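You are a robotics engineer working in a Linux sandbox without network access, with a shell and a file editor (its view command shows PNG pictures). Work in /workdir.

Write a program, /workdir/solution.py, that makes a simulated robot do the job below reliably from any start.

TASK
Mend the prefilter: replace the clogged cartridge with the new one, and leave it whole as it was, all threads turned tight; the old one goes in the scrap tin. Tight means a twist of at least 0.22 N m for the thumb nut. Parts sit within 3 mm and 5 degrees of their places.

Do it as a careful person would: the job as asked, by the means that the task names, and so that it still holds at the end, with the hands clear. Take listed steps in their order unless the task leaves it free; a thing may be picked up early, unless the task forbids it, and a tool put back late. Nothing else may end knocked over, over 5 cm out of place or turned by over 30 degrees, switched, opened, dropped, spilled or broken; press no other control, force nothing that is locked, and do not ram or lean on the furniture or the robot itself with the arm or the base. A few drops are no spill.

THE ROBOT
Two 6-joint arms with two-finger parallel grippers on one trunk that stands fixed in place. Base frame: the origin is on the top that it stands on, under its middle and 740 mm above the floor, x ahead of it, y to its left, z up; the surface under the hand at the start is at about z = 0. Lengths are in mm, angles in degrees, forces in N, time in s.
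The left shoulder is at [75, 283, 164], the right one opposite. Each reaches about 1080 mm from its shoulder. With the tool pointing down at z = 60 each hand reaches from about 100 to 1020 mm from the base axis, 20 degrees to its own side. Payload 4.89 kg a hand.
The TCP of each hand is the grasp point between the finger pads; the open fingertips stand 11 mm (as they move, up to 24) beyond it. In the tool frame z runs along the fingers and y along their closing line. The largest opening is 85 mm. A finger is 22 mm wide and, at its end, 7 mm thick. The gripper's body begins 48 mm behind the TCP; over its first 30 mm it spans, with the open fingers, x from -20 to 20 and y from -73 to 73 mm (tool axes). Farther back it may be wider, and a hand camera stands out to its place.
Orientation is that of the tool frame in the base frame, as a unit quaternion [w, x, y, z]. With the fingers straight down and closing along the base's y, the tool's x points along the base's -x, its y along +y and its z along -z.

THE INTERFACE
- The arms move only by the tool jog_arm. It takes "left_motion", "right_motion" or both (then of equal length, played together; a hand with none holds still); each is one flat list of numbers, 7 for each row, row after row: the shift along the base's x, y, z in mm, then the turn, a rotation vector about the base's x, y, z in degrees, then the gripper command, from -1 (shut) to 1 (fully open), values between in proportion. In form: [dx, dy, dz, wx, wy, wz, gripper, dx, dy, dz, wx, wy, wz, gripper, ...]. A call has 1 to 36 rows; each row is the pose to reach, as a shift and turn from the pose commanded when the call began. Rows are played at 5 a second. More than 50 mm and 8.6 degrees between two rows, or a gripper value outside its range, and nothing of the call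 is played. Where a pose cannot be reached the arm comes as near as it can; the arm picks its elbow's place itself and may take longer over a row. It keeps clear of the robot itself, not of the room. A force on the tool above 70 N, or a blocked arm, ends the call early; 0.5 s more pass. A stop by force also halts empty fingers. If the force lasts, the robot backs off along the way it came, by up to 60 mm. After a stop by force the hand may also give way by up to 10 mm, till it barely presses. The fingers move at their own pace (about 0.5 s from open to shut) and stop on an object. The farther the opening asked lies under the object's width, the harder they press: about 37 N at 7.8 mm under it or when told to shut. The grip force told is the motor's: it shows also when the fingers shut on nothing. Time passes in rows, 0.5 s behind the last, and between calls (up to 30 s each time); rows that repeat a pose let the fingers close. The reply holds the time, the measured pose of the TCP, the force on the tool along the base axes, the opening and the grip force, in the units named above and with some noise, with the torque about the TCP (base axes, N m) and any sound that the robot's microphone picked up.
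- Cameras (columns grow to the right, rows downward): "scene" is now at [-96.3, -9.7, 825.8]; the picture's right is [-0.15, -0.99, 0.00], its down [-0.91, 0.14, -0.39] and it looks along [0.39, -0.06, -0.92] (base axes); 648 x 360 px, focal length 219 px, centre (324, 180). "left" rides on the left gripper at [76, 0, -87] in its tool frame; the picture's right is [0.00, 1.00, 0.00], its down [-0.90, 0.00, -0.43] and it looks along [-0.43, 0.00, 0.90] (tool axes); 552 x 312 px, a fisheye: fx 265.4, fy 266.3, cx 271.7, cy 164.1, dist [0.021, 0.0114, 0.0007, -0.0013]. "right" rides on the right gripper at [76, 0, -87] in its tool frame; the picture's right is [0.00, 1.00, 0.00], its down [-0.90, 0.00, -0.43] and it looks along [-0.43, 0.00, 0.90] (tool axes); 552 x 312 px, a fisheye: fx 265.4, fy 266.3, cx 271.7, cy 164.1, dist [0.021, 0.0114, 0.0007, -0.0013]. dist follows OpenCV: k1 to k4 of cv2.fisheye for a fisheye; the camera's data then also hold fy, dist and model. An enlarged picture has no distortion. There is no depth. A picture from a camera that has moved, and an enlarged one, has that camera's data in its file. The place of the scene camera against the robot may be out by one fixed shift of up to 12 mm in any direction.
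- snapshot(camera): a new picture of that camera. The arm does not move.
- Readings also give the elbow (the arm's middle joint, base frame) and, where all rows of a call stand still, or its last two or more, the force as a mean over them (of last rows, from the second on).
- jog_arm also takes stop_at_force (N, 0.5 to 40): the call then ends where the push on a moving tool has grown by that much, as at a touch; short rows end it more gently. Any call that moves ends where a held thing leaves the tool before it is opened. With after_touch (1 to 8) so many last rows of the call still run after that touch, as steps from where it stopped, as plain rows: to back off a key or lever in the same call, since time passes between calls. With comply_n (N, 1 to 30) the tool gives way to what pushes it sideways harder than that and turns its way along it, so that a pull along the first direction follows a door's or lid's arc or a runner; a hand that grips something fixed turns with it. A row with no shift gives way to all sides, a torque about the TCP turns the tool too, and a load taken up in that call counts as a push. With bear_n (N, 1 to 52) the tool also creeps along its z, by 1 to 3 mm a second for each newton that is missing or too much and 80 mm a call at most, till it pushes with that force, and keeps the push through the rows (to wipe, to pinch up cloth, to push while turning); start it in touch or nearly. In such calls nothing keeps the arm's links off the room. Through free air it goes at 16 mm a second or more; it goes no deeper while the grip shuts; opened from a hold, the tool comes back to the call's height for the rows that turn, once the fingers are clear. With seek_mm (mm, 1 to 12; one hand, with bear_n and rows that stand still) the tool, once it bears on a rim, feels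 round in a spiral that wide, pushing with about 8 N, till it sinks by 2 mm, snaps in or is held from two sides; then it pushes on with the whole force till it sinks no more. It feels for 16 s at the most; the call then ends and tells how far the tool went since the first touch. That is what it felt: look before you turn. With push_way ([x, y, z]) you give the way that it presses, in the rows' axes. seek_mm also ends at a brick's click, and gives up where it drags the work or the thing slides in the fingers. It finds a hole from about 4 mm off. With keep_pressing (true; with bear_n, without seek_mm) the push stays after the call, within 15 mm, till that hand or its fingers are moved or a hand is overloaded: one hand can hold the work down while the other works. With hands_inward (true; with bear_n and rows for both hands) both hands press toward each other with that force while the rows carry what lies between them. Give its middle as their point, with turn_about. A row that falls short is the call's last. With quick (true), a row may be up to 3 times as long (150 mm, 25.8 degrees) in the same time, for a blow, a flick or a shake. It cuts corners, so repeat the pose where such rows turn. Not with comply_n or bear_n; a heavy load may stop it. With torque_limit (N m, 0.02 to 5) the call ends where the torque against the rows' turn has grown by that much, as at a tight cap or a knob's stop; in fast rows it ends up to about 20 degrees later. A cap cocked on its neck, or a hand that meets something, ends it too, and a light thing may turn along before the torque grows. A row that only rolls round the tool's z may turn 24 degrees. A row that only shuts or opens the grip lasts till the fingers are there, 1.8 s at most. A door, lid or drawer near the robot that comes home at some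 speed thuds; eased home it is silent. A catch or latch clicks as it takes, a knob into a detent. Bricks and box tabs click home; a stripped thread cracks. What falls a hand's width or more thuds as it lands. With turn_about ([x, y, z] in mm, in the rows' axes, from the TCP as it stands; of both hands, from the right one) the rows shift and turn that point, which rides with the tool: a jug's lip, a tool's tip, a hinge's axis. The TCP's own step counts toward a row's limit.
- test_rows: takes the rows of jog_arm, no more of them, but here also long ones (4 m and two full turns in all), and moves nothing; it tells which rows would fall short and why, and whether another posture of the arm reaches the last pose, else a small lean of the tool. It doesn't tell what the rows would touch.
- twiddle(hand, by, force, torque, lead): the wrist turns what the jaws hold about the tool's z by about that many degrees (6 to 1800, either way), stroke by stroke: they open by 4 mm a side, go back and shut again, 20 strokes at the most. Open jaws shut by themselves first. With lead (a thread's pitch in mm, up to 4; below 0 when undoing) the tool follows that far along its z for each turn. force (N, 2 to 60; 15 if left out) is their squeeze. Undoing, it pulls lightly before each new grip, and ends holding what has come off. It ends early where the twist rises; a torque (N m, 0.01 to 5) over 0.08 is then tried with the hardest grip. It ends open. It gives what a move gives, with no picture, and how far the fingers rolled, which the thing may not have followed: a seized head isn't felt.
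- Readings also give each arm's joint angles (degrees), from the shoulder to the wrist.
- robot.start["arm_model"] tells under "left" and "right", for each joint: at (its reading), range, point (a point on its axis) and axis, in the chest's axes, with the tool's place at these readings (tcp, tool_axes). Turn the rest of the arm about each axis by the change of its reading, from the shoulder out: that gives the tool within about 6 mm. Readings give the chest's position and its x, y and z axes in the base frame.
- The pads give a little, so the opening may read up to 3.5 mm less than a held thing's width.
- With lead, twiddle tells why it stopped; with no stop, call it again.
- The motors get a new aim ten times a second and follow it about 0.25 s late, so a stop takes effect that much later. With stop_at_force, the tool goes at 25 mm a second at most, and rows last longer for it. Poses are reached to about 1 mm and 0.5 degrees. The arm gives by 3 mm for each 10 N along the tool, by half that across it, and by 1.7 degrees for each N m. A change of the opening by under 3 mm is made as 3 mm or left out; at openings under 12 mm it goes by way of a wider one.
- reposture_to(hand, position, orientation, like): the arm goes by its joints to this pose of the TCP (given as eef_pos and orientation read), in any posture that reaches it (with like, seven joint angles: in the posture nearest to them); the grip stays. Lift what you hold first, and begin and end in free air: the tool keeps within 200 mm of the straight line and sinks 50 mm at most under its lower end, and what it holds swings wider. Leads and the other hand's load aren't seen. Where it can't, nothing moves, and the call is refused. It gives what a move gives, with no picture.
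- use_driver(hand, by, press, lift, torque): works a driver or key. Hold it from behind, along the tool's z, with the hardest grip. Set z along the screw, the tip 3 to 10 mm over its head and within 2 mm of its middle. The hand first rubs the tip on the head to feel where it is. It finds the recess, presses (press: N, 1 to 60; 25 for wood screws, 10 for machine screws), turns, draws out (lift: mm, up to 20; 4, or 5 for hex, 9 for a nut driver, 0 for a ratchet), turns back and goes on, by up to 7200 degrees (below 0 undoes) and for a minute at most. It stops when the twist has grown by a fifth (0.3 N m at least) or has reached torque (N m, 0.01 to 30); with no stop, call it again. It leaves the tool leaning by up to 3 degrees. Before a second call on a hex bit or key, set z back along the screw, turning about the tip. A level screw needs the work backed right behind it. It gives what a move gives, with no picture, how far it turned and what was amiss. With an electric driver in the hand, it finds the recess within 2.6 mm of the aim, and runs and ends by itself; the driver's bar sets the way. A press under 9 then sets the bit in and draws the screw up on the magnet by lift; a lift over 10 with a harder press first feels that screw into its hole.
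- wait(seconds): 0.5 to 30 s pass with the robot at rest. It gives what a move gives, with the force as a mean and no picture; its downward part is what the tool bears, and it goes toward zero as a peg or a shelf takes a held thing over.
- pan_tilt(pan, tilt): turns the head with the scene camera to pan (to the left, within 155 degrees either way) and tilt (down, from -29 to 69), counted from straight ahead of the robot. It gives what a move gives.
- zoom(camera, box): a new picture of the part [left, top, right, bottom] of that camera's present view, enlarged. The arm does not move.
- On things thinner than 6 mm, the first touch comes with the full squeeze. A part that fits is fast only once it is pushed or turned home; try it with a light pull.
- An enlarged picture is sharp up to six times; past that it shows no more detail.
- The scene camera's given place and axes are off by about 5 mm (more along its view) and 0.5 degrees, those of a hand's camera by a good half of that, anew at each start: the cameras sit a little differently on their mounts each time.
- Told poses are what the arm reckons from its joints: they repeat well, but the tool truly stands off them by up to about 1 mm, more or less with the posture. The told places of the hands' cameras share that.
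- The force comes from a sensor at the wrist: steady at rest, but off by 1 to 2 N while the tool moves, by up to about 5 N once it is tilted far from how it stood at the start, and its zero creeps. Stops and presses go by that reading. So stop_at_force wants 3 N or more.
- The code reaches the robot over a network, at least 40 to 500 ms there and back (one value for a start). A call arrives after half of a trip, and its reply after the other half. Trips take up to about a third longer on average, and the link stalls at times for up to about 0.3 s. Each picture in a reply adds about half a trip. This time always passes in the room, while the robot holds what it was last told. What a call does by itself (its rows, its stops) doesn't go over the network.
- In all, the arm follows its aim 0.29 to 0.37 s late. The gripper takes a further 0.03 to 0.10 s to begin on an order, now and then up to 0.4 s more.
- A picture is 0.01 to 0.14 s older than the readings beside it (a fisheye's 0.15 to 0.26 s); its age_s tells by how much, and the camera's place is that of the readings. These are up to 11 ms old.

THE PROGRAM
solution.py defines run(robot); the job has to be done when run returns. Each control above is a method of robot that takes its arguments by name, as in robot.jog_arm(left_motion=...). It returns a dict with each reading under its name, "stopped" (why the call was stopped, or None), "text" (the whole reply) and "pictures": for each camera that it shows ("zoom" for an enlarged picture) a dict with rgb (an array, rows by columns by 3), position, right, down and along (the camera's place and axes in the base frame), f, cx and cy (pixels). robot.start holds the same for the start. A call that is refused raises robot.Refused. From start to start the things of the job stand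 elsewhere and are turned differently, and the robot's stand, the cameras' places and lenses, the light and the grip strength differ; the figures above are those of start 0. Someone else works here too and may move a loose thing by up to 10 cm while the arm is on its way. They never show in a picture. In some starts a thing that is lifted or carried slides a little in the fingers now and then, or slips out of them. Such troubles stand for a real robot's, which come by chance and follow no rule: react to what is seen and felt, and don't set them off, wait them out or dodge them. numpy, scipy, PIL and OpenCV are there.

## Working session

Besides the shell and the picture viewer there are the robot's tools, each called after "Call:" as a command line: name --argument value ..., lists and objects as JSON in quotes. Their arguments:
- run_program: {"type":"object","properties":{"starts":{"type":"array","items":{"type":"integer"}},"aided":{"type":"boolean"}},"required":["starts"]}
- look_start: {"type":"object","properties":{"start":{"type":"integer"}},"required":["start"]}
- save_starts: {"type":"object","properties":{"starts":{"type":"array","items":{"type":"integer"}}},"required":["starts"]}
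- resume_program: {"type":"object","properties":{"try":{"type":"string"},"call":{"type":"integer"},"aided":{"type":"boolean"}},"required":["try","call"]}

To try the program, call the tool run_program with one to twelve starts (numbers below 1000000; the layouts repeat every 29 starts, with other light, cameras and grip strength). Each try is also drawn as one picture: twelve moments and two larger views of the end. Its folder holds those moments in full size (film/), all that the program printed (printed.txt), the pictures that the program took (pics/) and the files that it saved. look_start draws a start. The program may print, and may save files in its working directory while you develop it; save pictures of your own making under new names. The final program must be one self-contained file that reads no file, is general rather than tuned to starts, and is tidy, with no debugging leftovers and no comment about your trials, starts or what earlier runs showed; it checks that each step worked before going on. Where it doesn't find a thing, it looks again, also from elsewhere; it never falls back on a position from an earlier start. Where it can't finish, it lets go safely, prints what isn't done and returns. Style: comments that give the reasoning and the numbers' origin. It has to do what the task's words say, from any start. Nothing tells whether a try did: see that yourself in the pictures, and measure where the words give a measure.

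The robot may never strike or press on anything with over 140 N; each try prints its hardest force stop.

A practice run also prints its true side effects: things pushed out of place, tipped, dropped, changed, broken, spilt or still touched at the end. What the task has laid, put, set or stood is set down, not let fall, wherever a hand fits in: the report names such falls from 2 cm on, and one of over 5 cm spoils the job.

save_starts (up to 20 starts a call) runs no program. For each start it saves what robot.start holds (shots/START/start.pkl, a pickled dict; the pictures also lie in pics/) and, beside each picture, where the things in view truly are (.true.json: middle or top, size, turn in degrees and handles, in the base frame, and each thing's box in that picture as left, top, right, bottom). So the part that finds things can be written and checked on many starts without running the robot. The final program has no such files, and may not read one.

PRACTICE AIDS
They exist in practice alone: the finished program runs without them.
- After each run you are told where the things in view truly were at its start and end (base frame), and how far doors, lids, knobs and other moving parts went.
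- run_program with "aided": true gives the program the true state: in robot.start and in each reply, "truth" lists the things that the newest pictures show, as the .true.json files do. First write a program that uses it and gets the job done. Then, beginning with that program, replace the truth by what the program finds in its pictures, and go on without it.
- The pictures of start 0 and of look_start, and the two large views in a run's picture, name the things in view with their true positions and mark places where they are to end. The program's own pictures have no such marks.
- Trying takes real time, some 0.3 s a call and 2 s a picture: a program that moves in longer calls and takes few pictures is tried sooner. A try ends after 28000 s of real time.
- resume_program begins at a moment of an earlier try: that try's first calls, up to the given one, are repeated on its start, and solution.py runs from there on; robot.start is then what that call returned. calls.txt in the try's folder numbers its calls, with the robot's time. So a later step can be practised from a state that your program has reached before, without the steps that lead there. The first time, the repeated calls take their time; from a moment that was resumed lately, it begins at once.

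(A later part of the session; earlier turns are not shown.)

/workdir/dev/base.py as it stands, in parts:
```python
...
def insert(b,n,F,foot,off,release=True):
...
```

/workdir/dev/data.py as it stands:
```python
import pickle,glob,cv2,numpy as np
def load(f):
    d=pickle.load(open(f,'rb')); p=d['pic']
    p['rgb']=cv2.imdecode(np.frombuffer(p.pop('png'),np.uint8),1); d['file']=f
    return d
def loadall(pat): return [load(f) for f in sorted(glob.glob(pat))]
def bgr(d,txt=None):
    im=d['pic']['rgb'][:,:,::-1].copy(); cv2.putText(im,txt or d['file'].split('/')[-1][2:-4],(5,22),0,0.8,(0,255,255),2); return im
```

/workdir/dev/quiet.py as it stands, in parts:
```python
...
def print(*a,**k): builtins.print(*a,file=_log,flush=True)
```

View /workdir/start0/pics/000_scene.png

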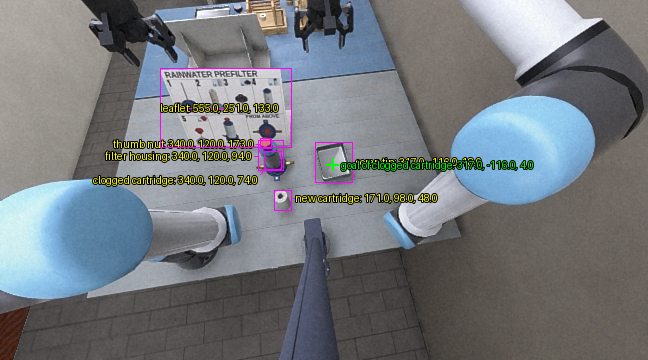

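```bash
cd /workdir && ls runs/019_start14 runs/019_start14/film runs/019_start14/pics | head -100; python3 - <<'E'
import sys; sys.path.insert(0,'dev')
from data import *
import pickle
s=pickle.load(open('shots/0/start.pkl','rb'))
print(s.keys())
import json
print(json.dumps(s['arm_model'],indent=0).replace('\n',' '))
d=load('runs/019_start14/d_002_scenezoom.pkl')
for k,v in d['truth'].items(): print(v)
E
```

```text
runs/019_start14:
calls.txt
d_001_scene.pkl
d_002_scenezoom.pkl
d_003_calib_wide.pkl
d_004_calib.pkl
d_005_calib.pkl
d_006_calib.pkl
d_007_calib.pkl
d_008_calib.pkl
d_009_calib.pkl
d_010_calib_wide.pkl
d_011_calib.pkl
d_012_calib.pkl
d_013_calib.pkl
d_014_calib.pkl
d_015_calib.pkl
d_016_held_thumb_nut.pkl
d_017_near_filter_housing.pkl
d_018_gripped_filter_housing.pkl
d_019_held_filter_housing.pkl
d_020_near_sealing_disc.pkl
d_021_gripped_sealing_disc.pkl
d_022_held_sealing_disc.pkl
d_023_near_clogged_cartridge.pkl
d_024_gripped_clogged_cartridge.pkl
d_025_tin_held.pkl
d_026_held_clogged_cartridge.pkl
d_027_tin_after.pkl
d_028_scenemid.pkl
d_029_far_new_cartridge.pkl
d_030_near_new_cartridge.pkl
d_031_gripped_new_cartridge.pkl
d_032_held_new_cartridge.pkl
d_033_seated_new_cartridge.pkl
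d_034_far_sealing_disc.pkl
d_035_near_sealing_disc.pkl
d_036_gripped_sealing_disc.pkl
d_037_held_sealing_disc.pkl
d_038_seated_sealing_disc.pkl
d_039_far_filter_housing.pkl
d_040_near_filter_housing.pkl
d_041_gripped_filter_housing.pkl
d_042_held_filter_housing.pkl
d_043_seated_filter_housing.pkl
d_044_far_thumb_nut.pkl
d_045_near_thumb_nut.pkl
d_046_gripped_thumb_nut.pkl
d_047_held_thumb_nut.pkl
d_048_final.pkl
film
film.png
log.txt
pics
printed.txt
solution.py

runs/019_start14/film:
00_0s.png
01_21s.png
02_48s.png
03_87s.png
04_113s.png
05_141s.png
06_178s.png
07_223s.png
08_280s.png
09_367s.png
10_458s.png
11_543s.png

runs/019_start14/pics:
000_left.json
000_left.png
000_right.json
000_right.png
000_scene.json
000_scene.png
005_scene.json
005_scene.png
006_zoom.json
006_zoom.png
011_right.json
011_right.png
013_zoom.json
013_zoom.png
016_zoom.json
016_zoom.png
018_zoom.json
018_zoom.png
021_zoom.json
021_zoom.png
023_zoom.json
023_zoom.png
026_zoom.json
026_zoom.png
034_left.json
034_left.png
036_zoom.json
036_zoom.png
dict_keys(['stopped', 'text', 't', 'left_eef_pos', 'left_orientation', 'left_force', 'left_ft_torque', 'left_grip_width', 'left_grasp_force', 'left_joint angles', 'left_elbow', 'right_eef_pos', 'right_orientation', 'right_force', 'right_ft_torque', 'right_grip_width', 'right_grasp_force', 'right_joint angles', 'right_elbow', 'chest position', 'chest axes', 'head pan, tilt', 'pictures', 'arm_model'])
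{ "left": { "at": [ -6.29, -13.27, 0.01, 88.87, 75.64, 89.99, -6.28 ], "range": [ [ -170.0, 170.0 ], [ -95.0, 112.0 ], [ 0.0, 0.0 ], [ 2.0, 164.0 ], [ -66.0, 273.0 ], [ -170.0, 170.0 ], [ -175.0, 175.0 ] ], "point": [ [ 60.0, 420.0, 0.0 ], [ 75.1, 282.8, 0.0 ], [ 75.1, 282.8, 0.0 ], [ -36.2, 402.4, 413.7 ], [ 341.2, 443.9, 511.2 ], [ 355.1, 317.7, 511.2 ], [ 454.6, 328.7, 411.3 ] ], "axis": [ [ 0.0, 0.0, -1.0 ], [ -0.1095, 0.994, 0.0 ], [ 0.0, 0.0, 0.0 ], [ -0.1095, 0.994, 0.0 ], [ 0.1095, -0.994, 0.0 ], [ 0.994, 0.1095, 0.0008 ], [ -0.0008, 0.0001, 1.0 ] ], "slides": [ false, false, false, false, false, false, false ], "tcp": [ 454.7, 328.6, 269.2 ], "tool_axes": [ [ -1.0, -0.0001, -0.0008 ], [ -0.0001, 1.0, -0.0001 ], [ 0.0008, -0.0001, -1.0 ] ] }, "right": { "at": [ 23.29, 1.58, 0.0, 78.26, 79.83, 89.98, 23.28 ], "range": [ [ -170.0, 170.0 ], [ -95.0, 112.0 ], [ 0.0, 0.0 ], [ 2.0, 164.0 ], [ -66.0, 273.0 ], [ -170.0, 170.0 ], [ -175.0, 175.0 ] ], "point": [ [ 60.0, -420.0, 0.0 ], [ 5.4, -293.2, 0.0 ], [ 5.4, -293.2, 0.0 ], [ 68.0, -408.9, 424.9 ], [ 422.4, -256.4, 494.0 ], [ 372.2, -139.8, 494.0 ], [ 464.0, -100.2, 394.0 ] ], "axis": [ [ 0.0, 0.0, 1.0 ], [ -0.3953, 0.9185, 0.0 ], [ 0.0, 0.0, 0.0 ], [ -0.3953, 0.9185, 0.0 ], [ 0.3953, -0.9185, 0.0 ], [ -0.9185, -0.3953, 0.0001 ], [ -0.0002, 0.0003, -1.0 ] ], "slides": [ false, false, false, false, false, false, false ], "tcp": [ 464.0, -100.2, 252.0 ], "tool_axes": [ [ -1.0, -0.0001, 0.0002 ], [ -0.0001, 1.0, 0.0003 ], [ -0.0002, 0.0003, -1.0 ] ] } }
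{'name': 'new cartridge', 'centre': [402.0, -134.0, 48.0], 'size': [48.0, 48.0, 95.0], 'yaw': -44.0, 'tilt': 0, 'foot_top_z': [0.0, 95.0]}
{'name': 'sealing disc', 'centre': [340.0, 20.0, 130.0], 'size': [50.0, 50.0, 18.0], 'yaw': -90.0, 'tilt': 0, 'foot_top_z': [121.0, 139.0]}
{'name': 'filter housing', 'centre': [340.0, 20.0, 94.0], 'size': [66.0, 66.0, 136.0], 'yaw': -90.0, 'tilt': 0, 'foot_top_z': [26.0, 162.0]}
{'name': 'thumb nut', 'centre': [340.0, 20.0, 173.0], 'size': [38.0, 38.0, 22.0], 'yaw': -90.0, 'tilt': 0, 'foot_top_z': [162.0, 184.0]}
{'name': 'clogged cartridge', 'centre': [340.0, 20.0, 74.0], 'size': [48.0, 48.0, 95.0], 'yaw': -90.0, 'tilt': 0, 'foot_top_z': [26.0, 121.0]}
{'name': 'scrap', 'top': [224.0, -313.0, 4.0], 'size': [144.0, 114.0], 'yaw': -61.0, 'centre': [224.0, -313.0, 4.0], 'tilt': 0}
{'name': 'leaflet', 'centre': [591.0, -23.0, 133.0], 'size': [420.0, 193.0, 265.0], 'yaw': -96.0, 'tilt': 0, 'foot_top_z': [0.0, 265.0]}
```

```bash
cd /workdir && cat mont.py && python3 - <<'E'
import sys; sys.path.insert(0,'dev')
from data import *
import glob
fs=sorted(glob.glob('runs/019_start14/d_*.pkl'))
def sheet(fs,out,cols=4,sz=400):
    ims=[]
    for f in fs:
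        d=load(f); im=bgr(d); h,w=im.shape[:2]; s=sz/max(h,w); im=cv2.resize(im,(int(w*s),int(h*s)),interpolation=cv2.INTER_AREA)
        c=np.zeros((sz,sz,3),np.uint8); c[:im.shape[0],:im.shape[1]]=im; ims.append(c)
    while len(ims)%cols: ims.append(np.zeros((sz,sz,3),np.uint8))
    cv2.imwrite(out,np.vstack([np.hstack(ims[i:i+cols]) for i in range(0,len(ims),cols)]))
sheet(fs[2:22],'/tmp/a.png',5,380)
sheet(fs[22:48],'/tmp/b.png',6,320)
E
cat >> dev/data.py <<'E'
def sheet(ims,out,cols=4,sz=400,h=None):
    o=[]; h=h or sz
    for im in ims:
        s=min(sz/im.shape[1],h/im.shape[0]); im=cv2.resize(im,(int(im.shape[1]*s),int(im.shape[0]*s)),interpolation=cv2.INTER_AREA)
        c=np.zeros((h,sz,3),np.uint8); c[:im.shape[0],:im.shape[1]]=im; o.append(c)
    while len(o)%cols: o.append(np.zeros((h,sz,3),np.uint8))
    cv2.imwrite(out,np.vstack([np.hstack(o[i:i+cols]) for i in range(0,len(o),cols)]))
E
```

```text
import sys,cv2,numpy as np
def mont(files,out,cols=2,scale=1.0,label=True):
    ims=[cv2.imread(f) if isinstance(f,str) else f for f in files]
    ims=[cv2.resize(i,None,fx=scale,fy=scale,interpolation=cv2.INTER_CUBIC if scale>1 else cv2.INTER_AREA) for i in ims]
    h=max(i.shape[0] for i in ims); w=max(i.shape[1] for i in ims)
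    rows=(len(ims)+cols-1)//cols
    M=np.zeros((rows*h,cols*w,3),np.uint8)
    for k,i in enumerate(ims):
        y,x=k//cols*h,k%cols*w
        M[y:y+i.shape[0],x:x+i.shape[1]]=i
        if label and isinstance(files[k],str): cv2.putText(M,'/'.join(files[k].split('/')[-3::2])[-34:],(x+3,y+12),0,0.4,(0,255,255),1)
    cv2.imwrite(out,M)
if __name__=='__main__':
    mont(sys.argv[4:],sys.argv[1],int(sys.argv[2]),float(sys.argv[3]))
```

View /tmp/a.png

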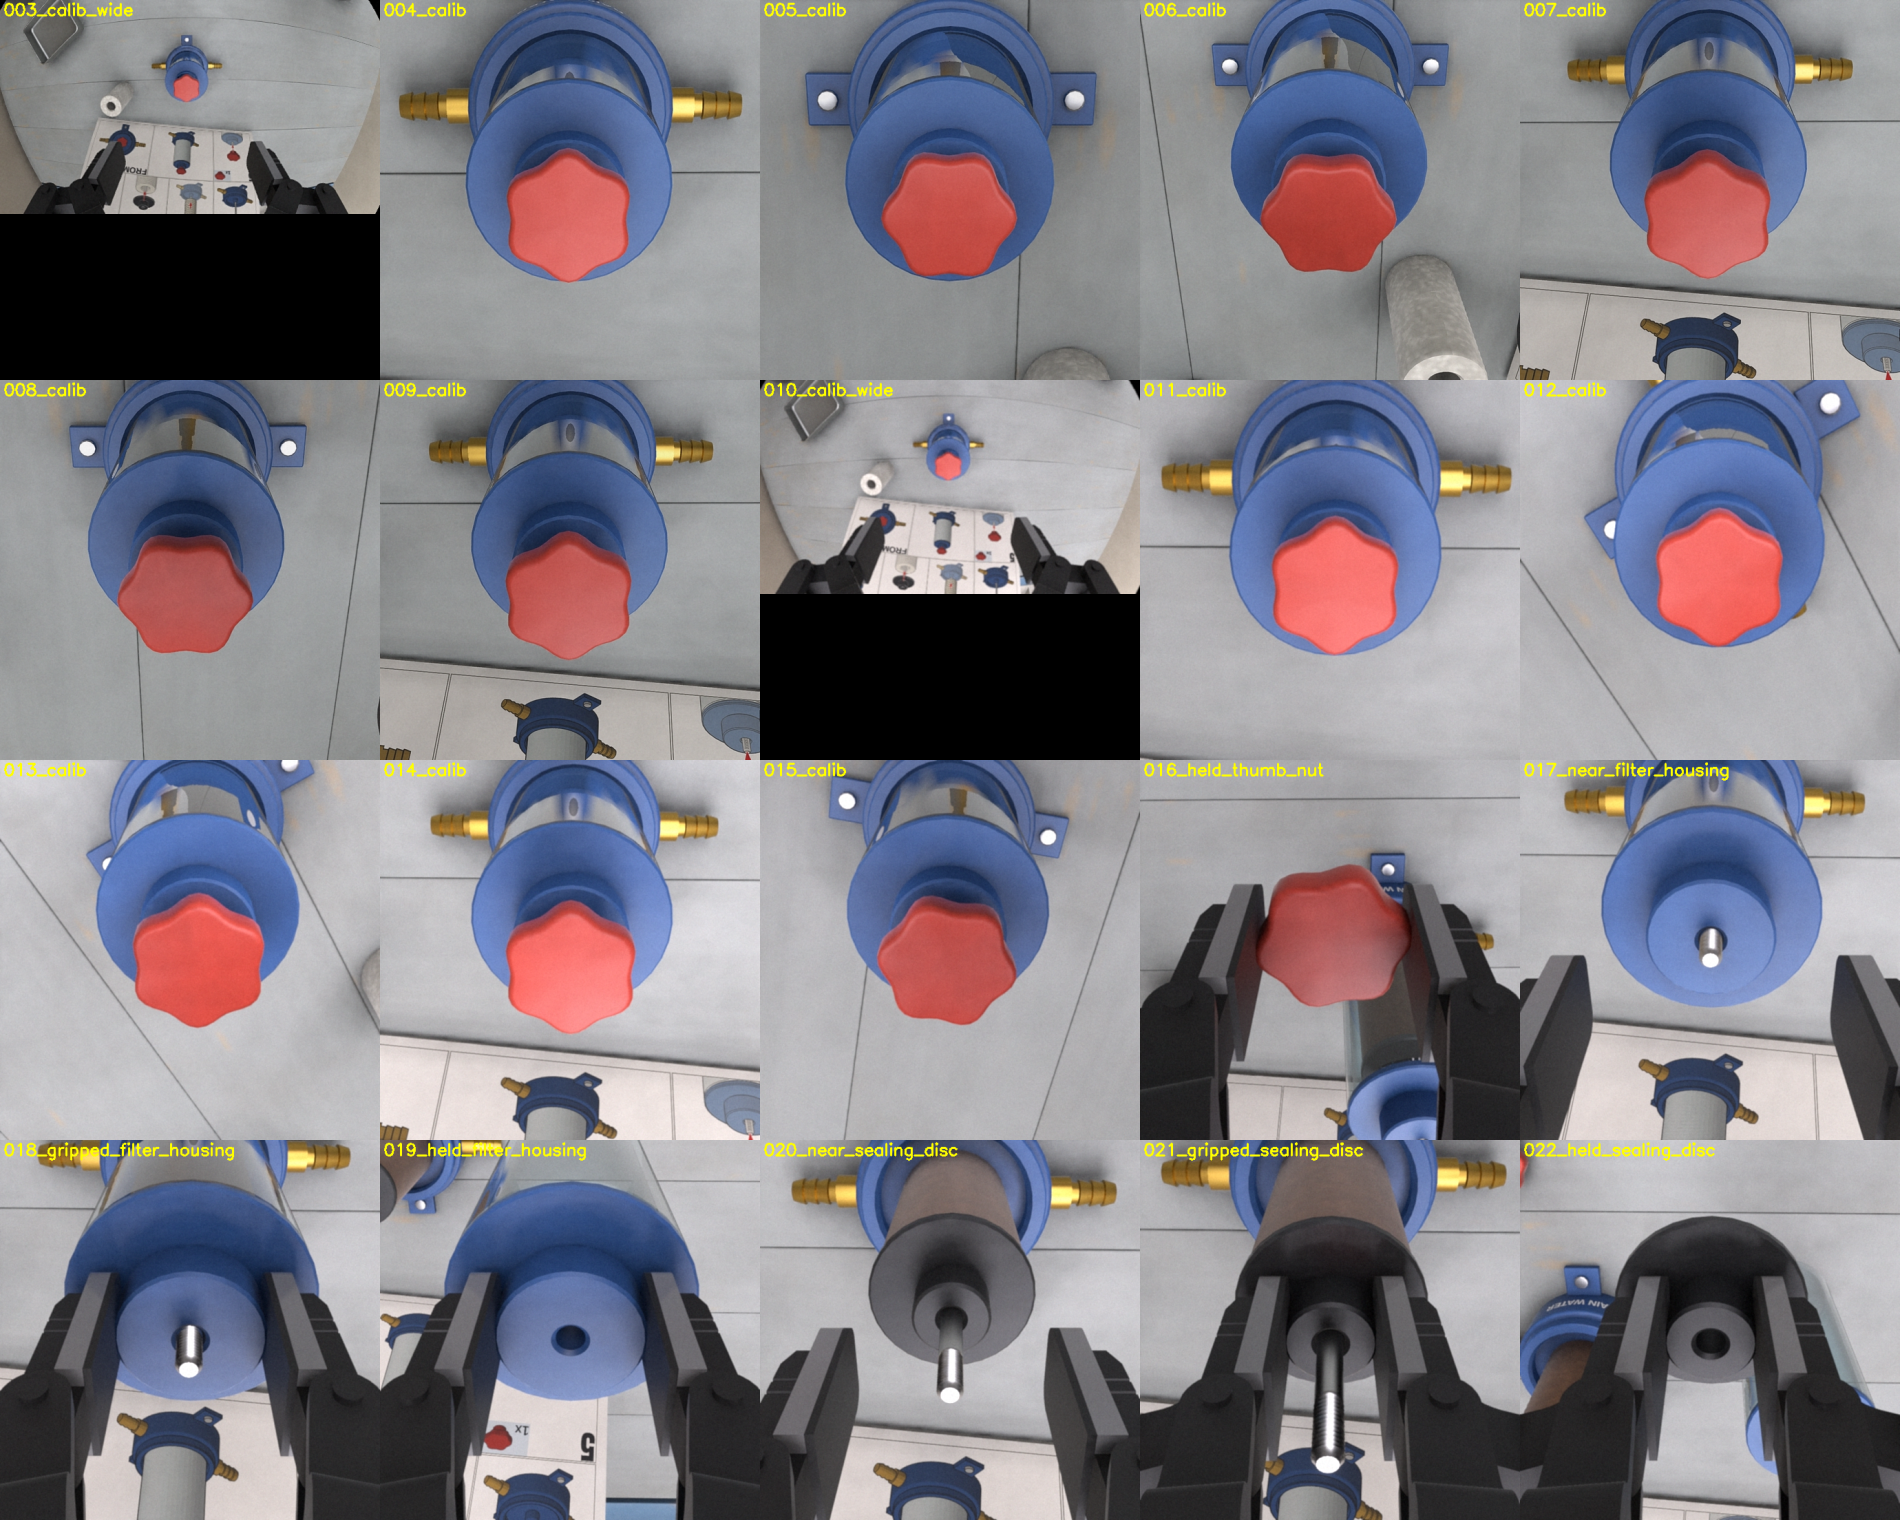

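View /tmp/b.png

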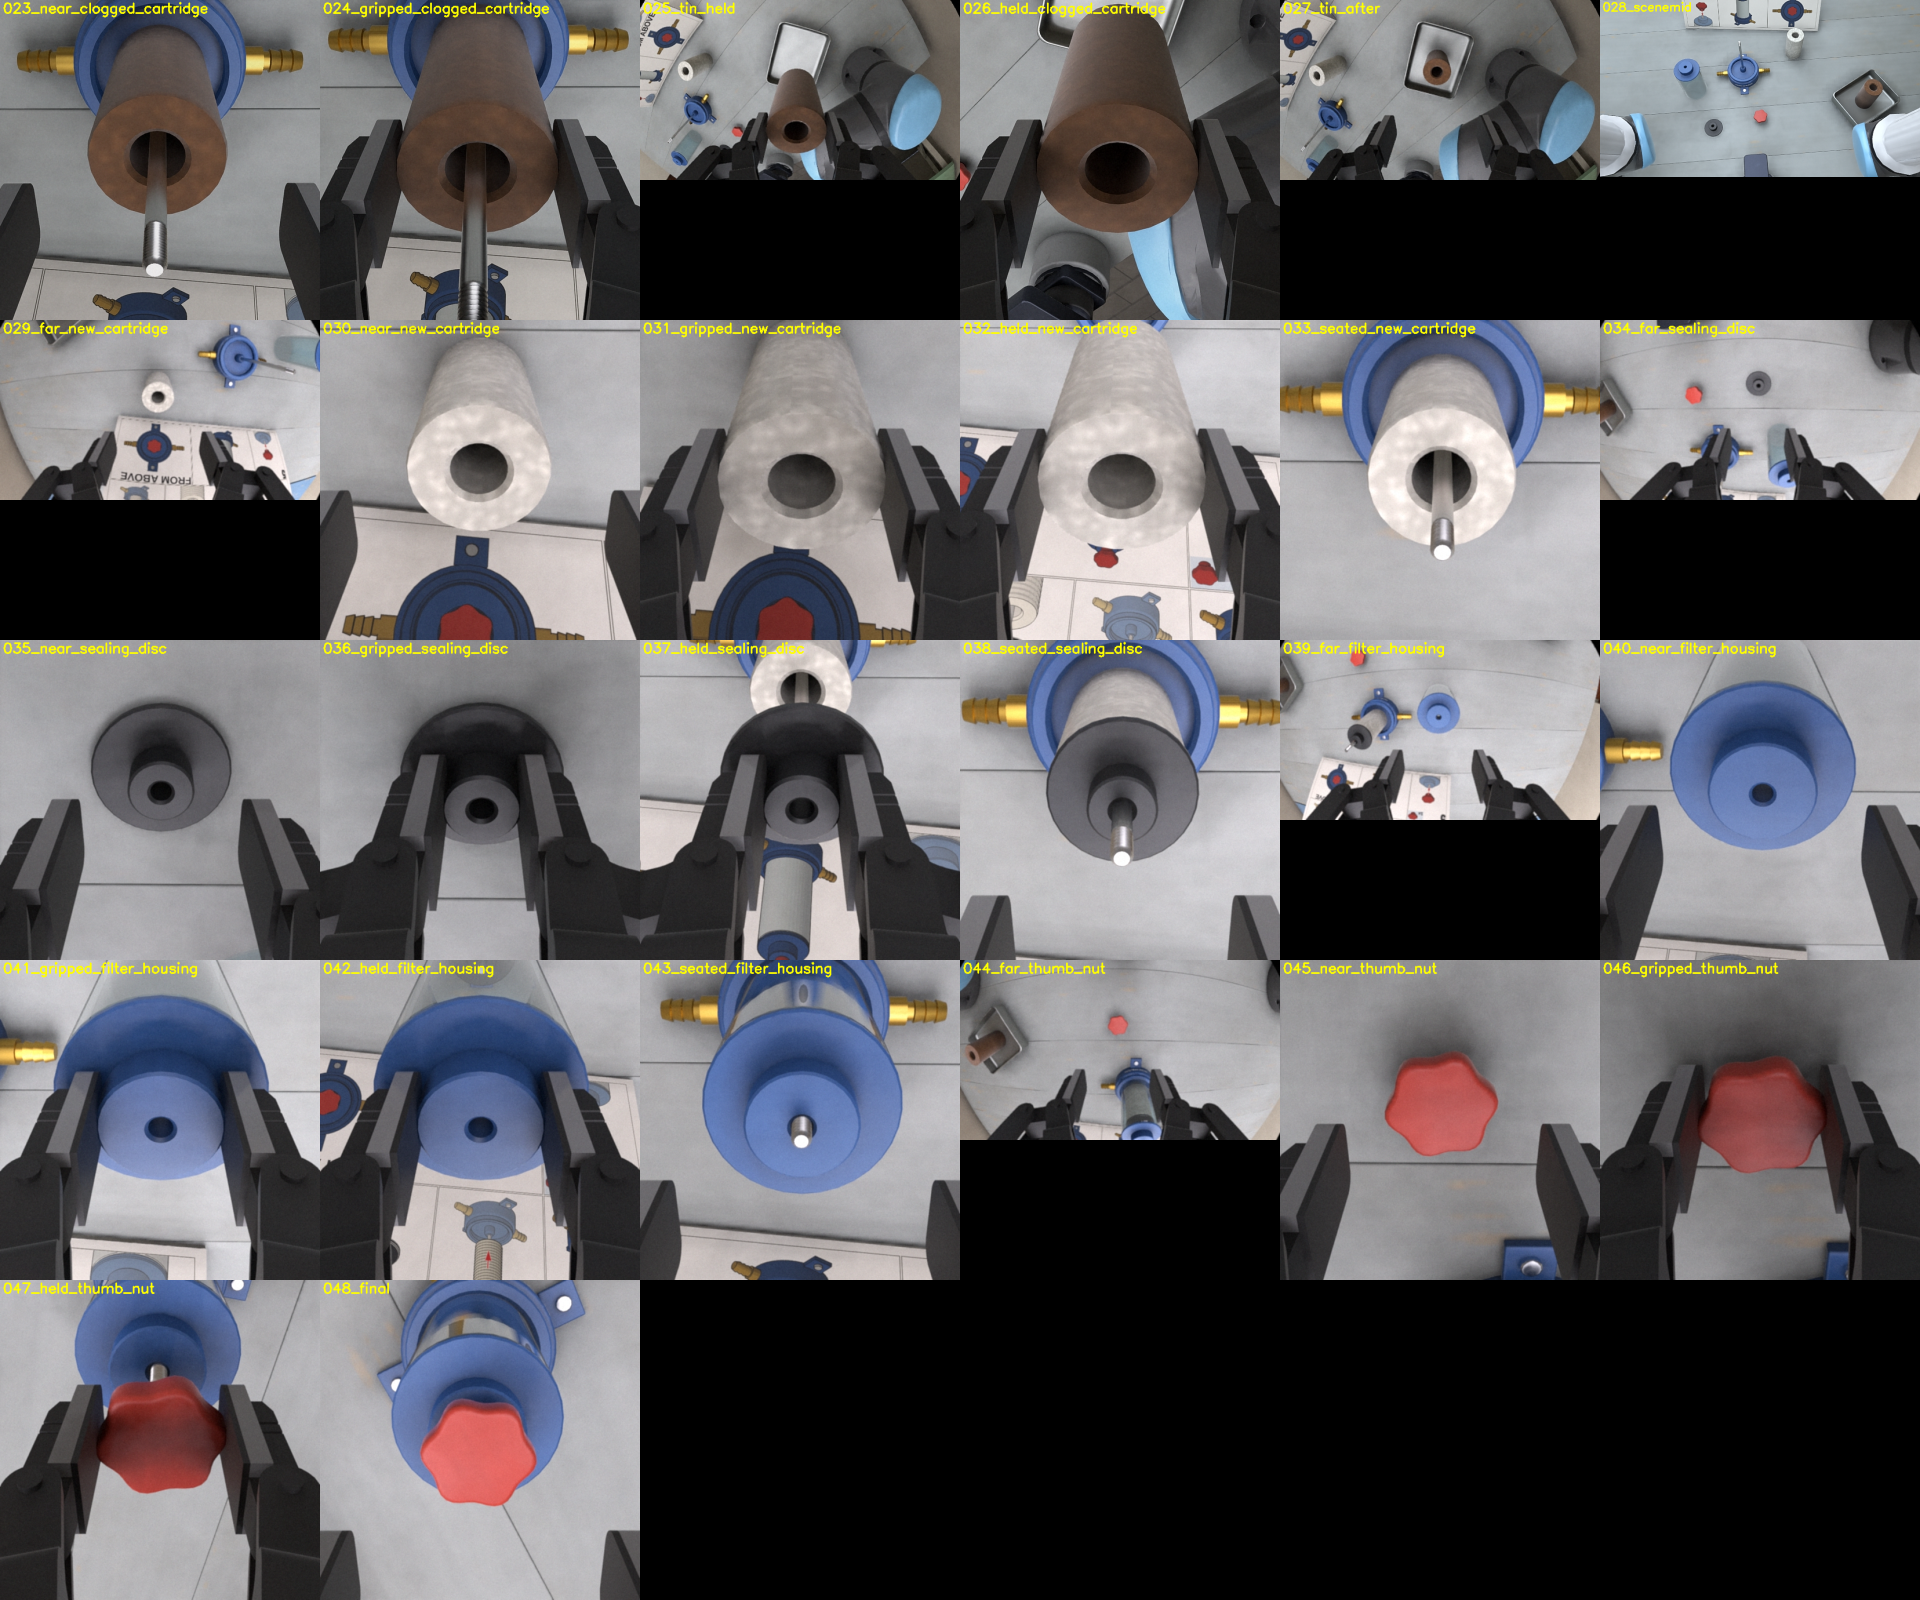

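```bash
cd /workdir && python3 - <<'E'
import sys; sys.path.insert(0,'dev')
from data import *
import glob
fs=sorted(glob.glob('runs/01[569]_start*/d_*scenezoom.pkl'))
print(len(fs))
seen=set();ims=[]
for f in fs:
    n=f.split('/')[1].split('start')[1]
    if n in seen: continue
    seen.add(n); d=load(f); ims.append(bgr(d,n))
print(len(ims))
sheet(ims,'/tmp/a.png',3,648,360)
E
```

```text
26
18
```

View /tmp/a.png

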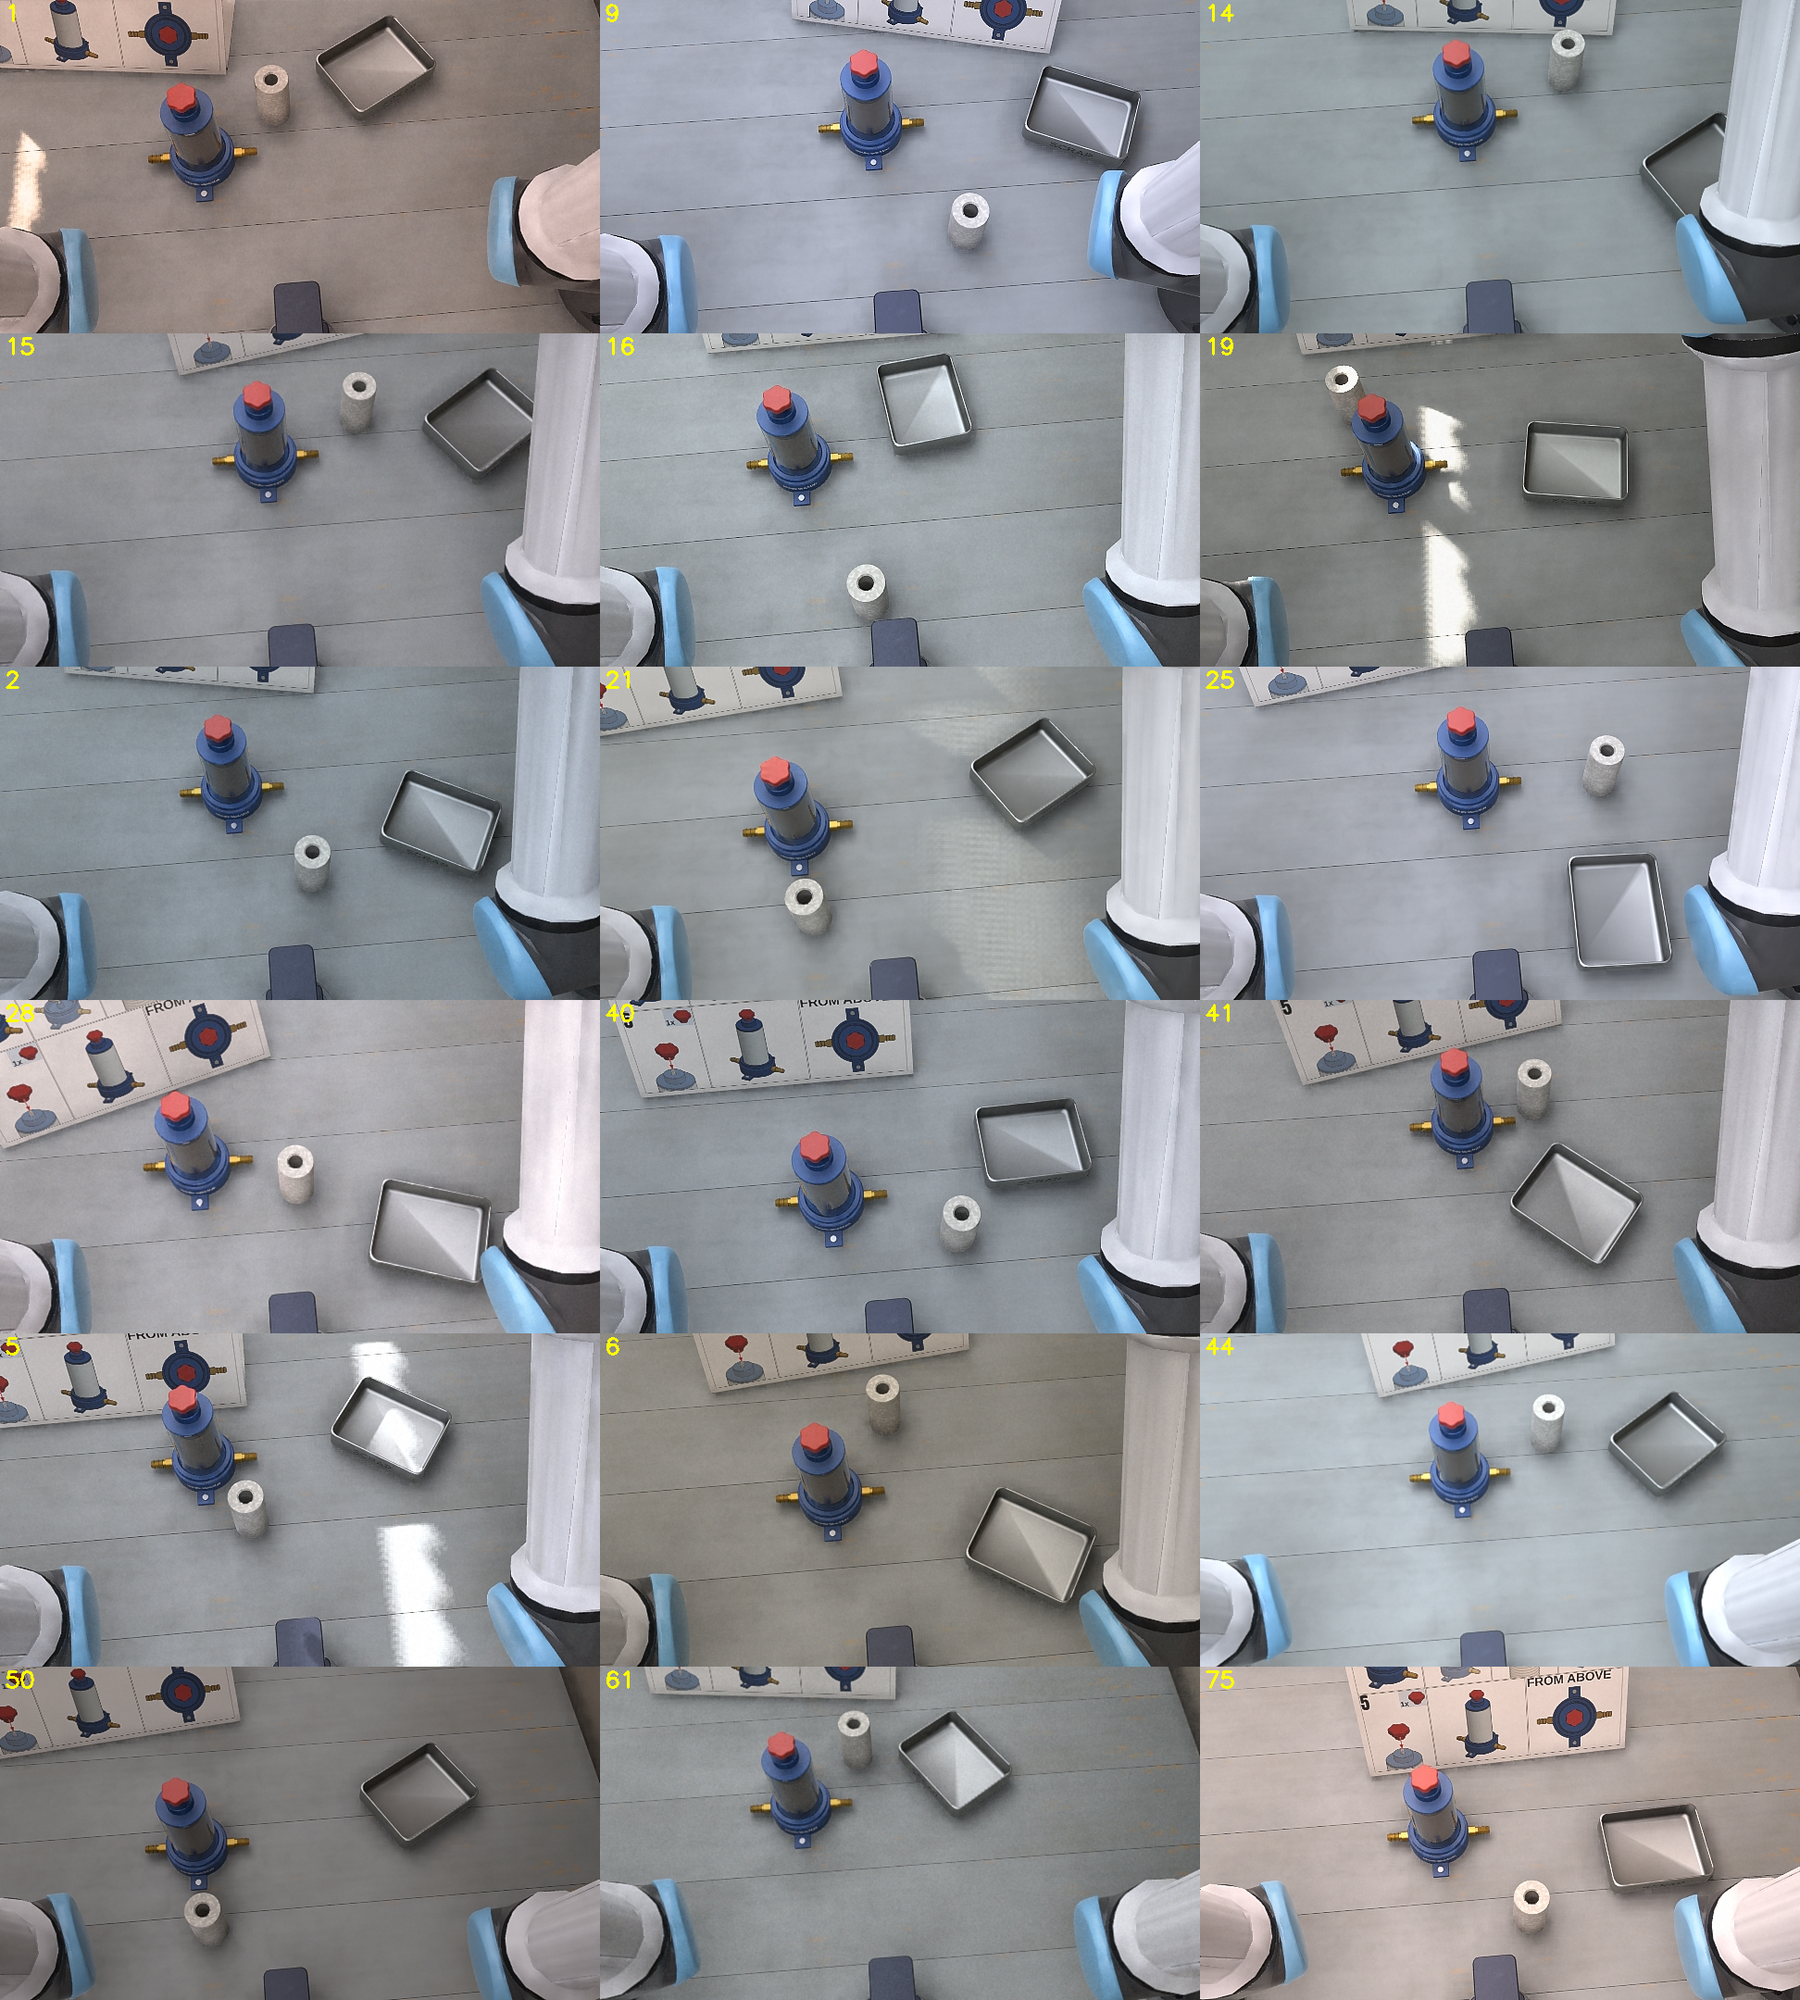

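```bash
cd /workdir
python3 - <<'E'
import sys; sys.path.insert(0,'dev')
from data import *
import glob
D=[load(f) for f in [glob.glob('runs/019_start14/d_*%s.pkl'%t)[0] for t in ('047_held_thumb_nut','046_gripped_thumb_nut','042_held_filter_housing','037_held_sealing_disc','032_held_new_cartridge','026_held_clogged_cartridge')]]
sheet([bgr(d) for d in D],'/tmp/a.png',3,552)
for d in D[:1]+[load('runs/019_start14/d_003_calib_wide.pkl')]: print({k:v for k,v in d['pic'].items() if k!='rgb'},d['pos'],d['quat'],d['w'])
import scipy; print(scipy.__version__,cv2.__version__,np.__version__)
E
python3 --version
```

```text
{'position': array([355. , -55.2, 295.7]), 'right': array([-0.9829, -0.184 , -0.004 ]), 'down': array([-0.1679,  0.888 ,  0.428 ]), 'along': array([-0.0752,  0.4214, -0.9037]), 'f': 685.2, 'cx': 274.8, 'cy': 121.1, 'age_s': 0.18} [340.0, 20.7, 207.6] [-0.001, 0.769, -0.639, 0.003] 37.6
{'position': array([263.3,  19.8, 415.7]), 'right': array([0.0012, 1.    , 0.0012]), 'down': array([ 0.903 , -0.0015,  0.4295]), 'along': array([ 4.295e-01,  6.000e-04, -9.030e-01]), 'f': 265.4, 'cx': 271.7, 'cy': 164.1, 'fy': 266.3, 'dist': array([ 0.021 ,  0.0114,  0.0007, -0.0013]), 'model': 'fisheye', 'age_s': 0.202} [340.1, 20.2, 330.4] [0.0, 0.001, 1.0, 0.0] 85.3
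1.16.1 4.12.0 2.3.5
Python 3.13.15
```

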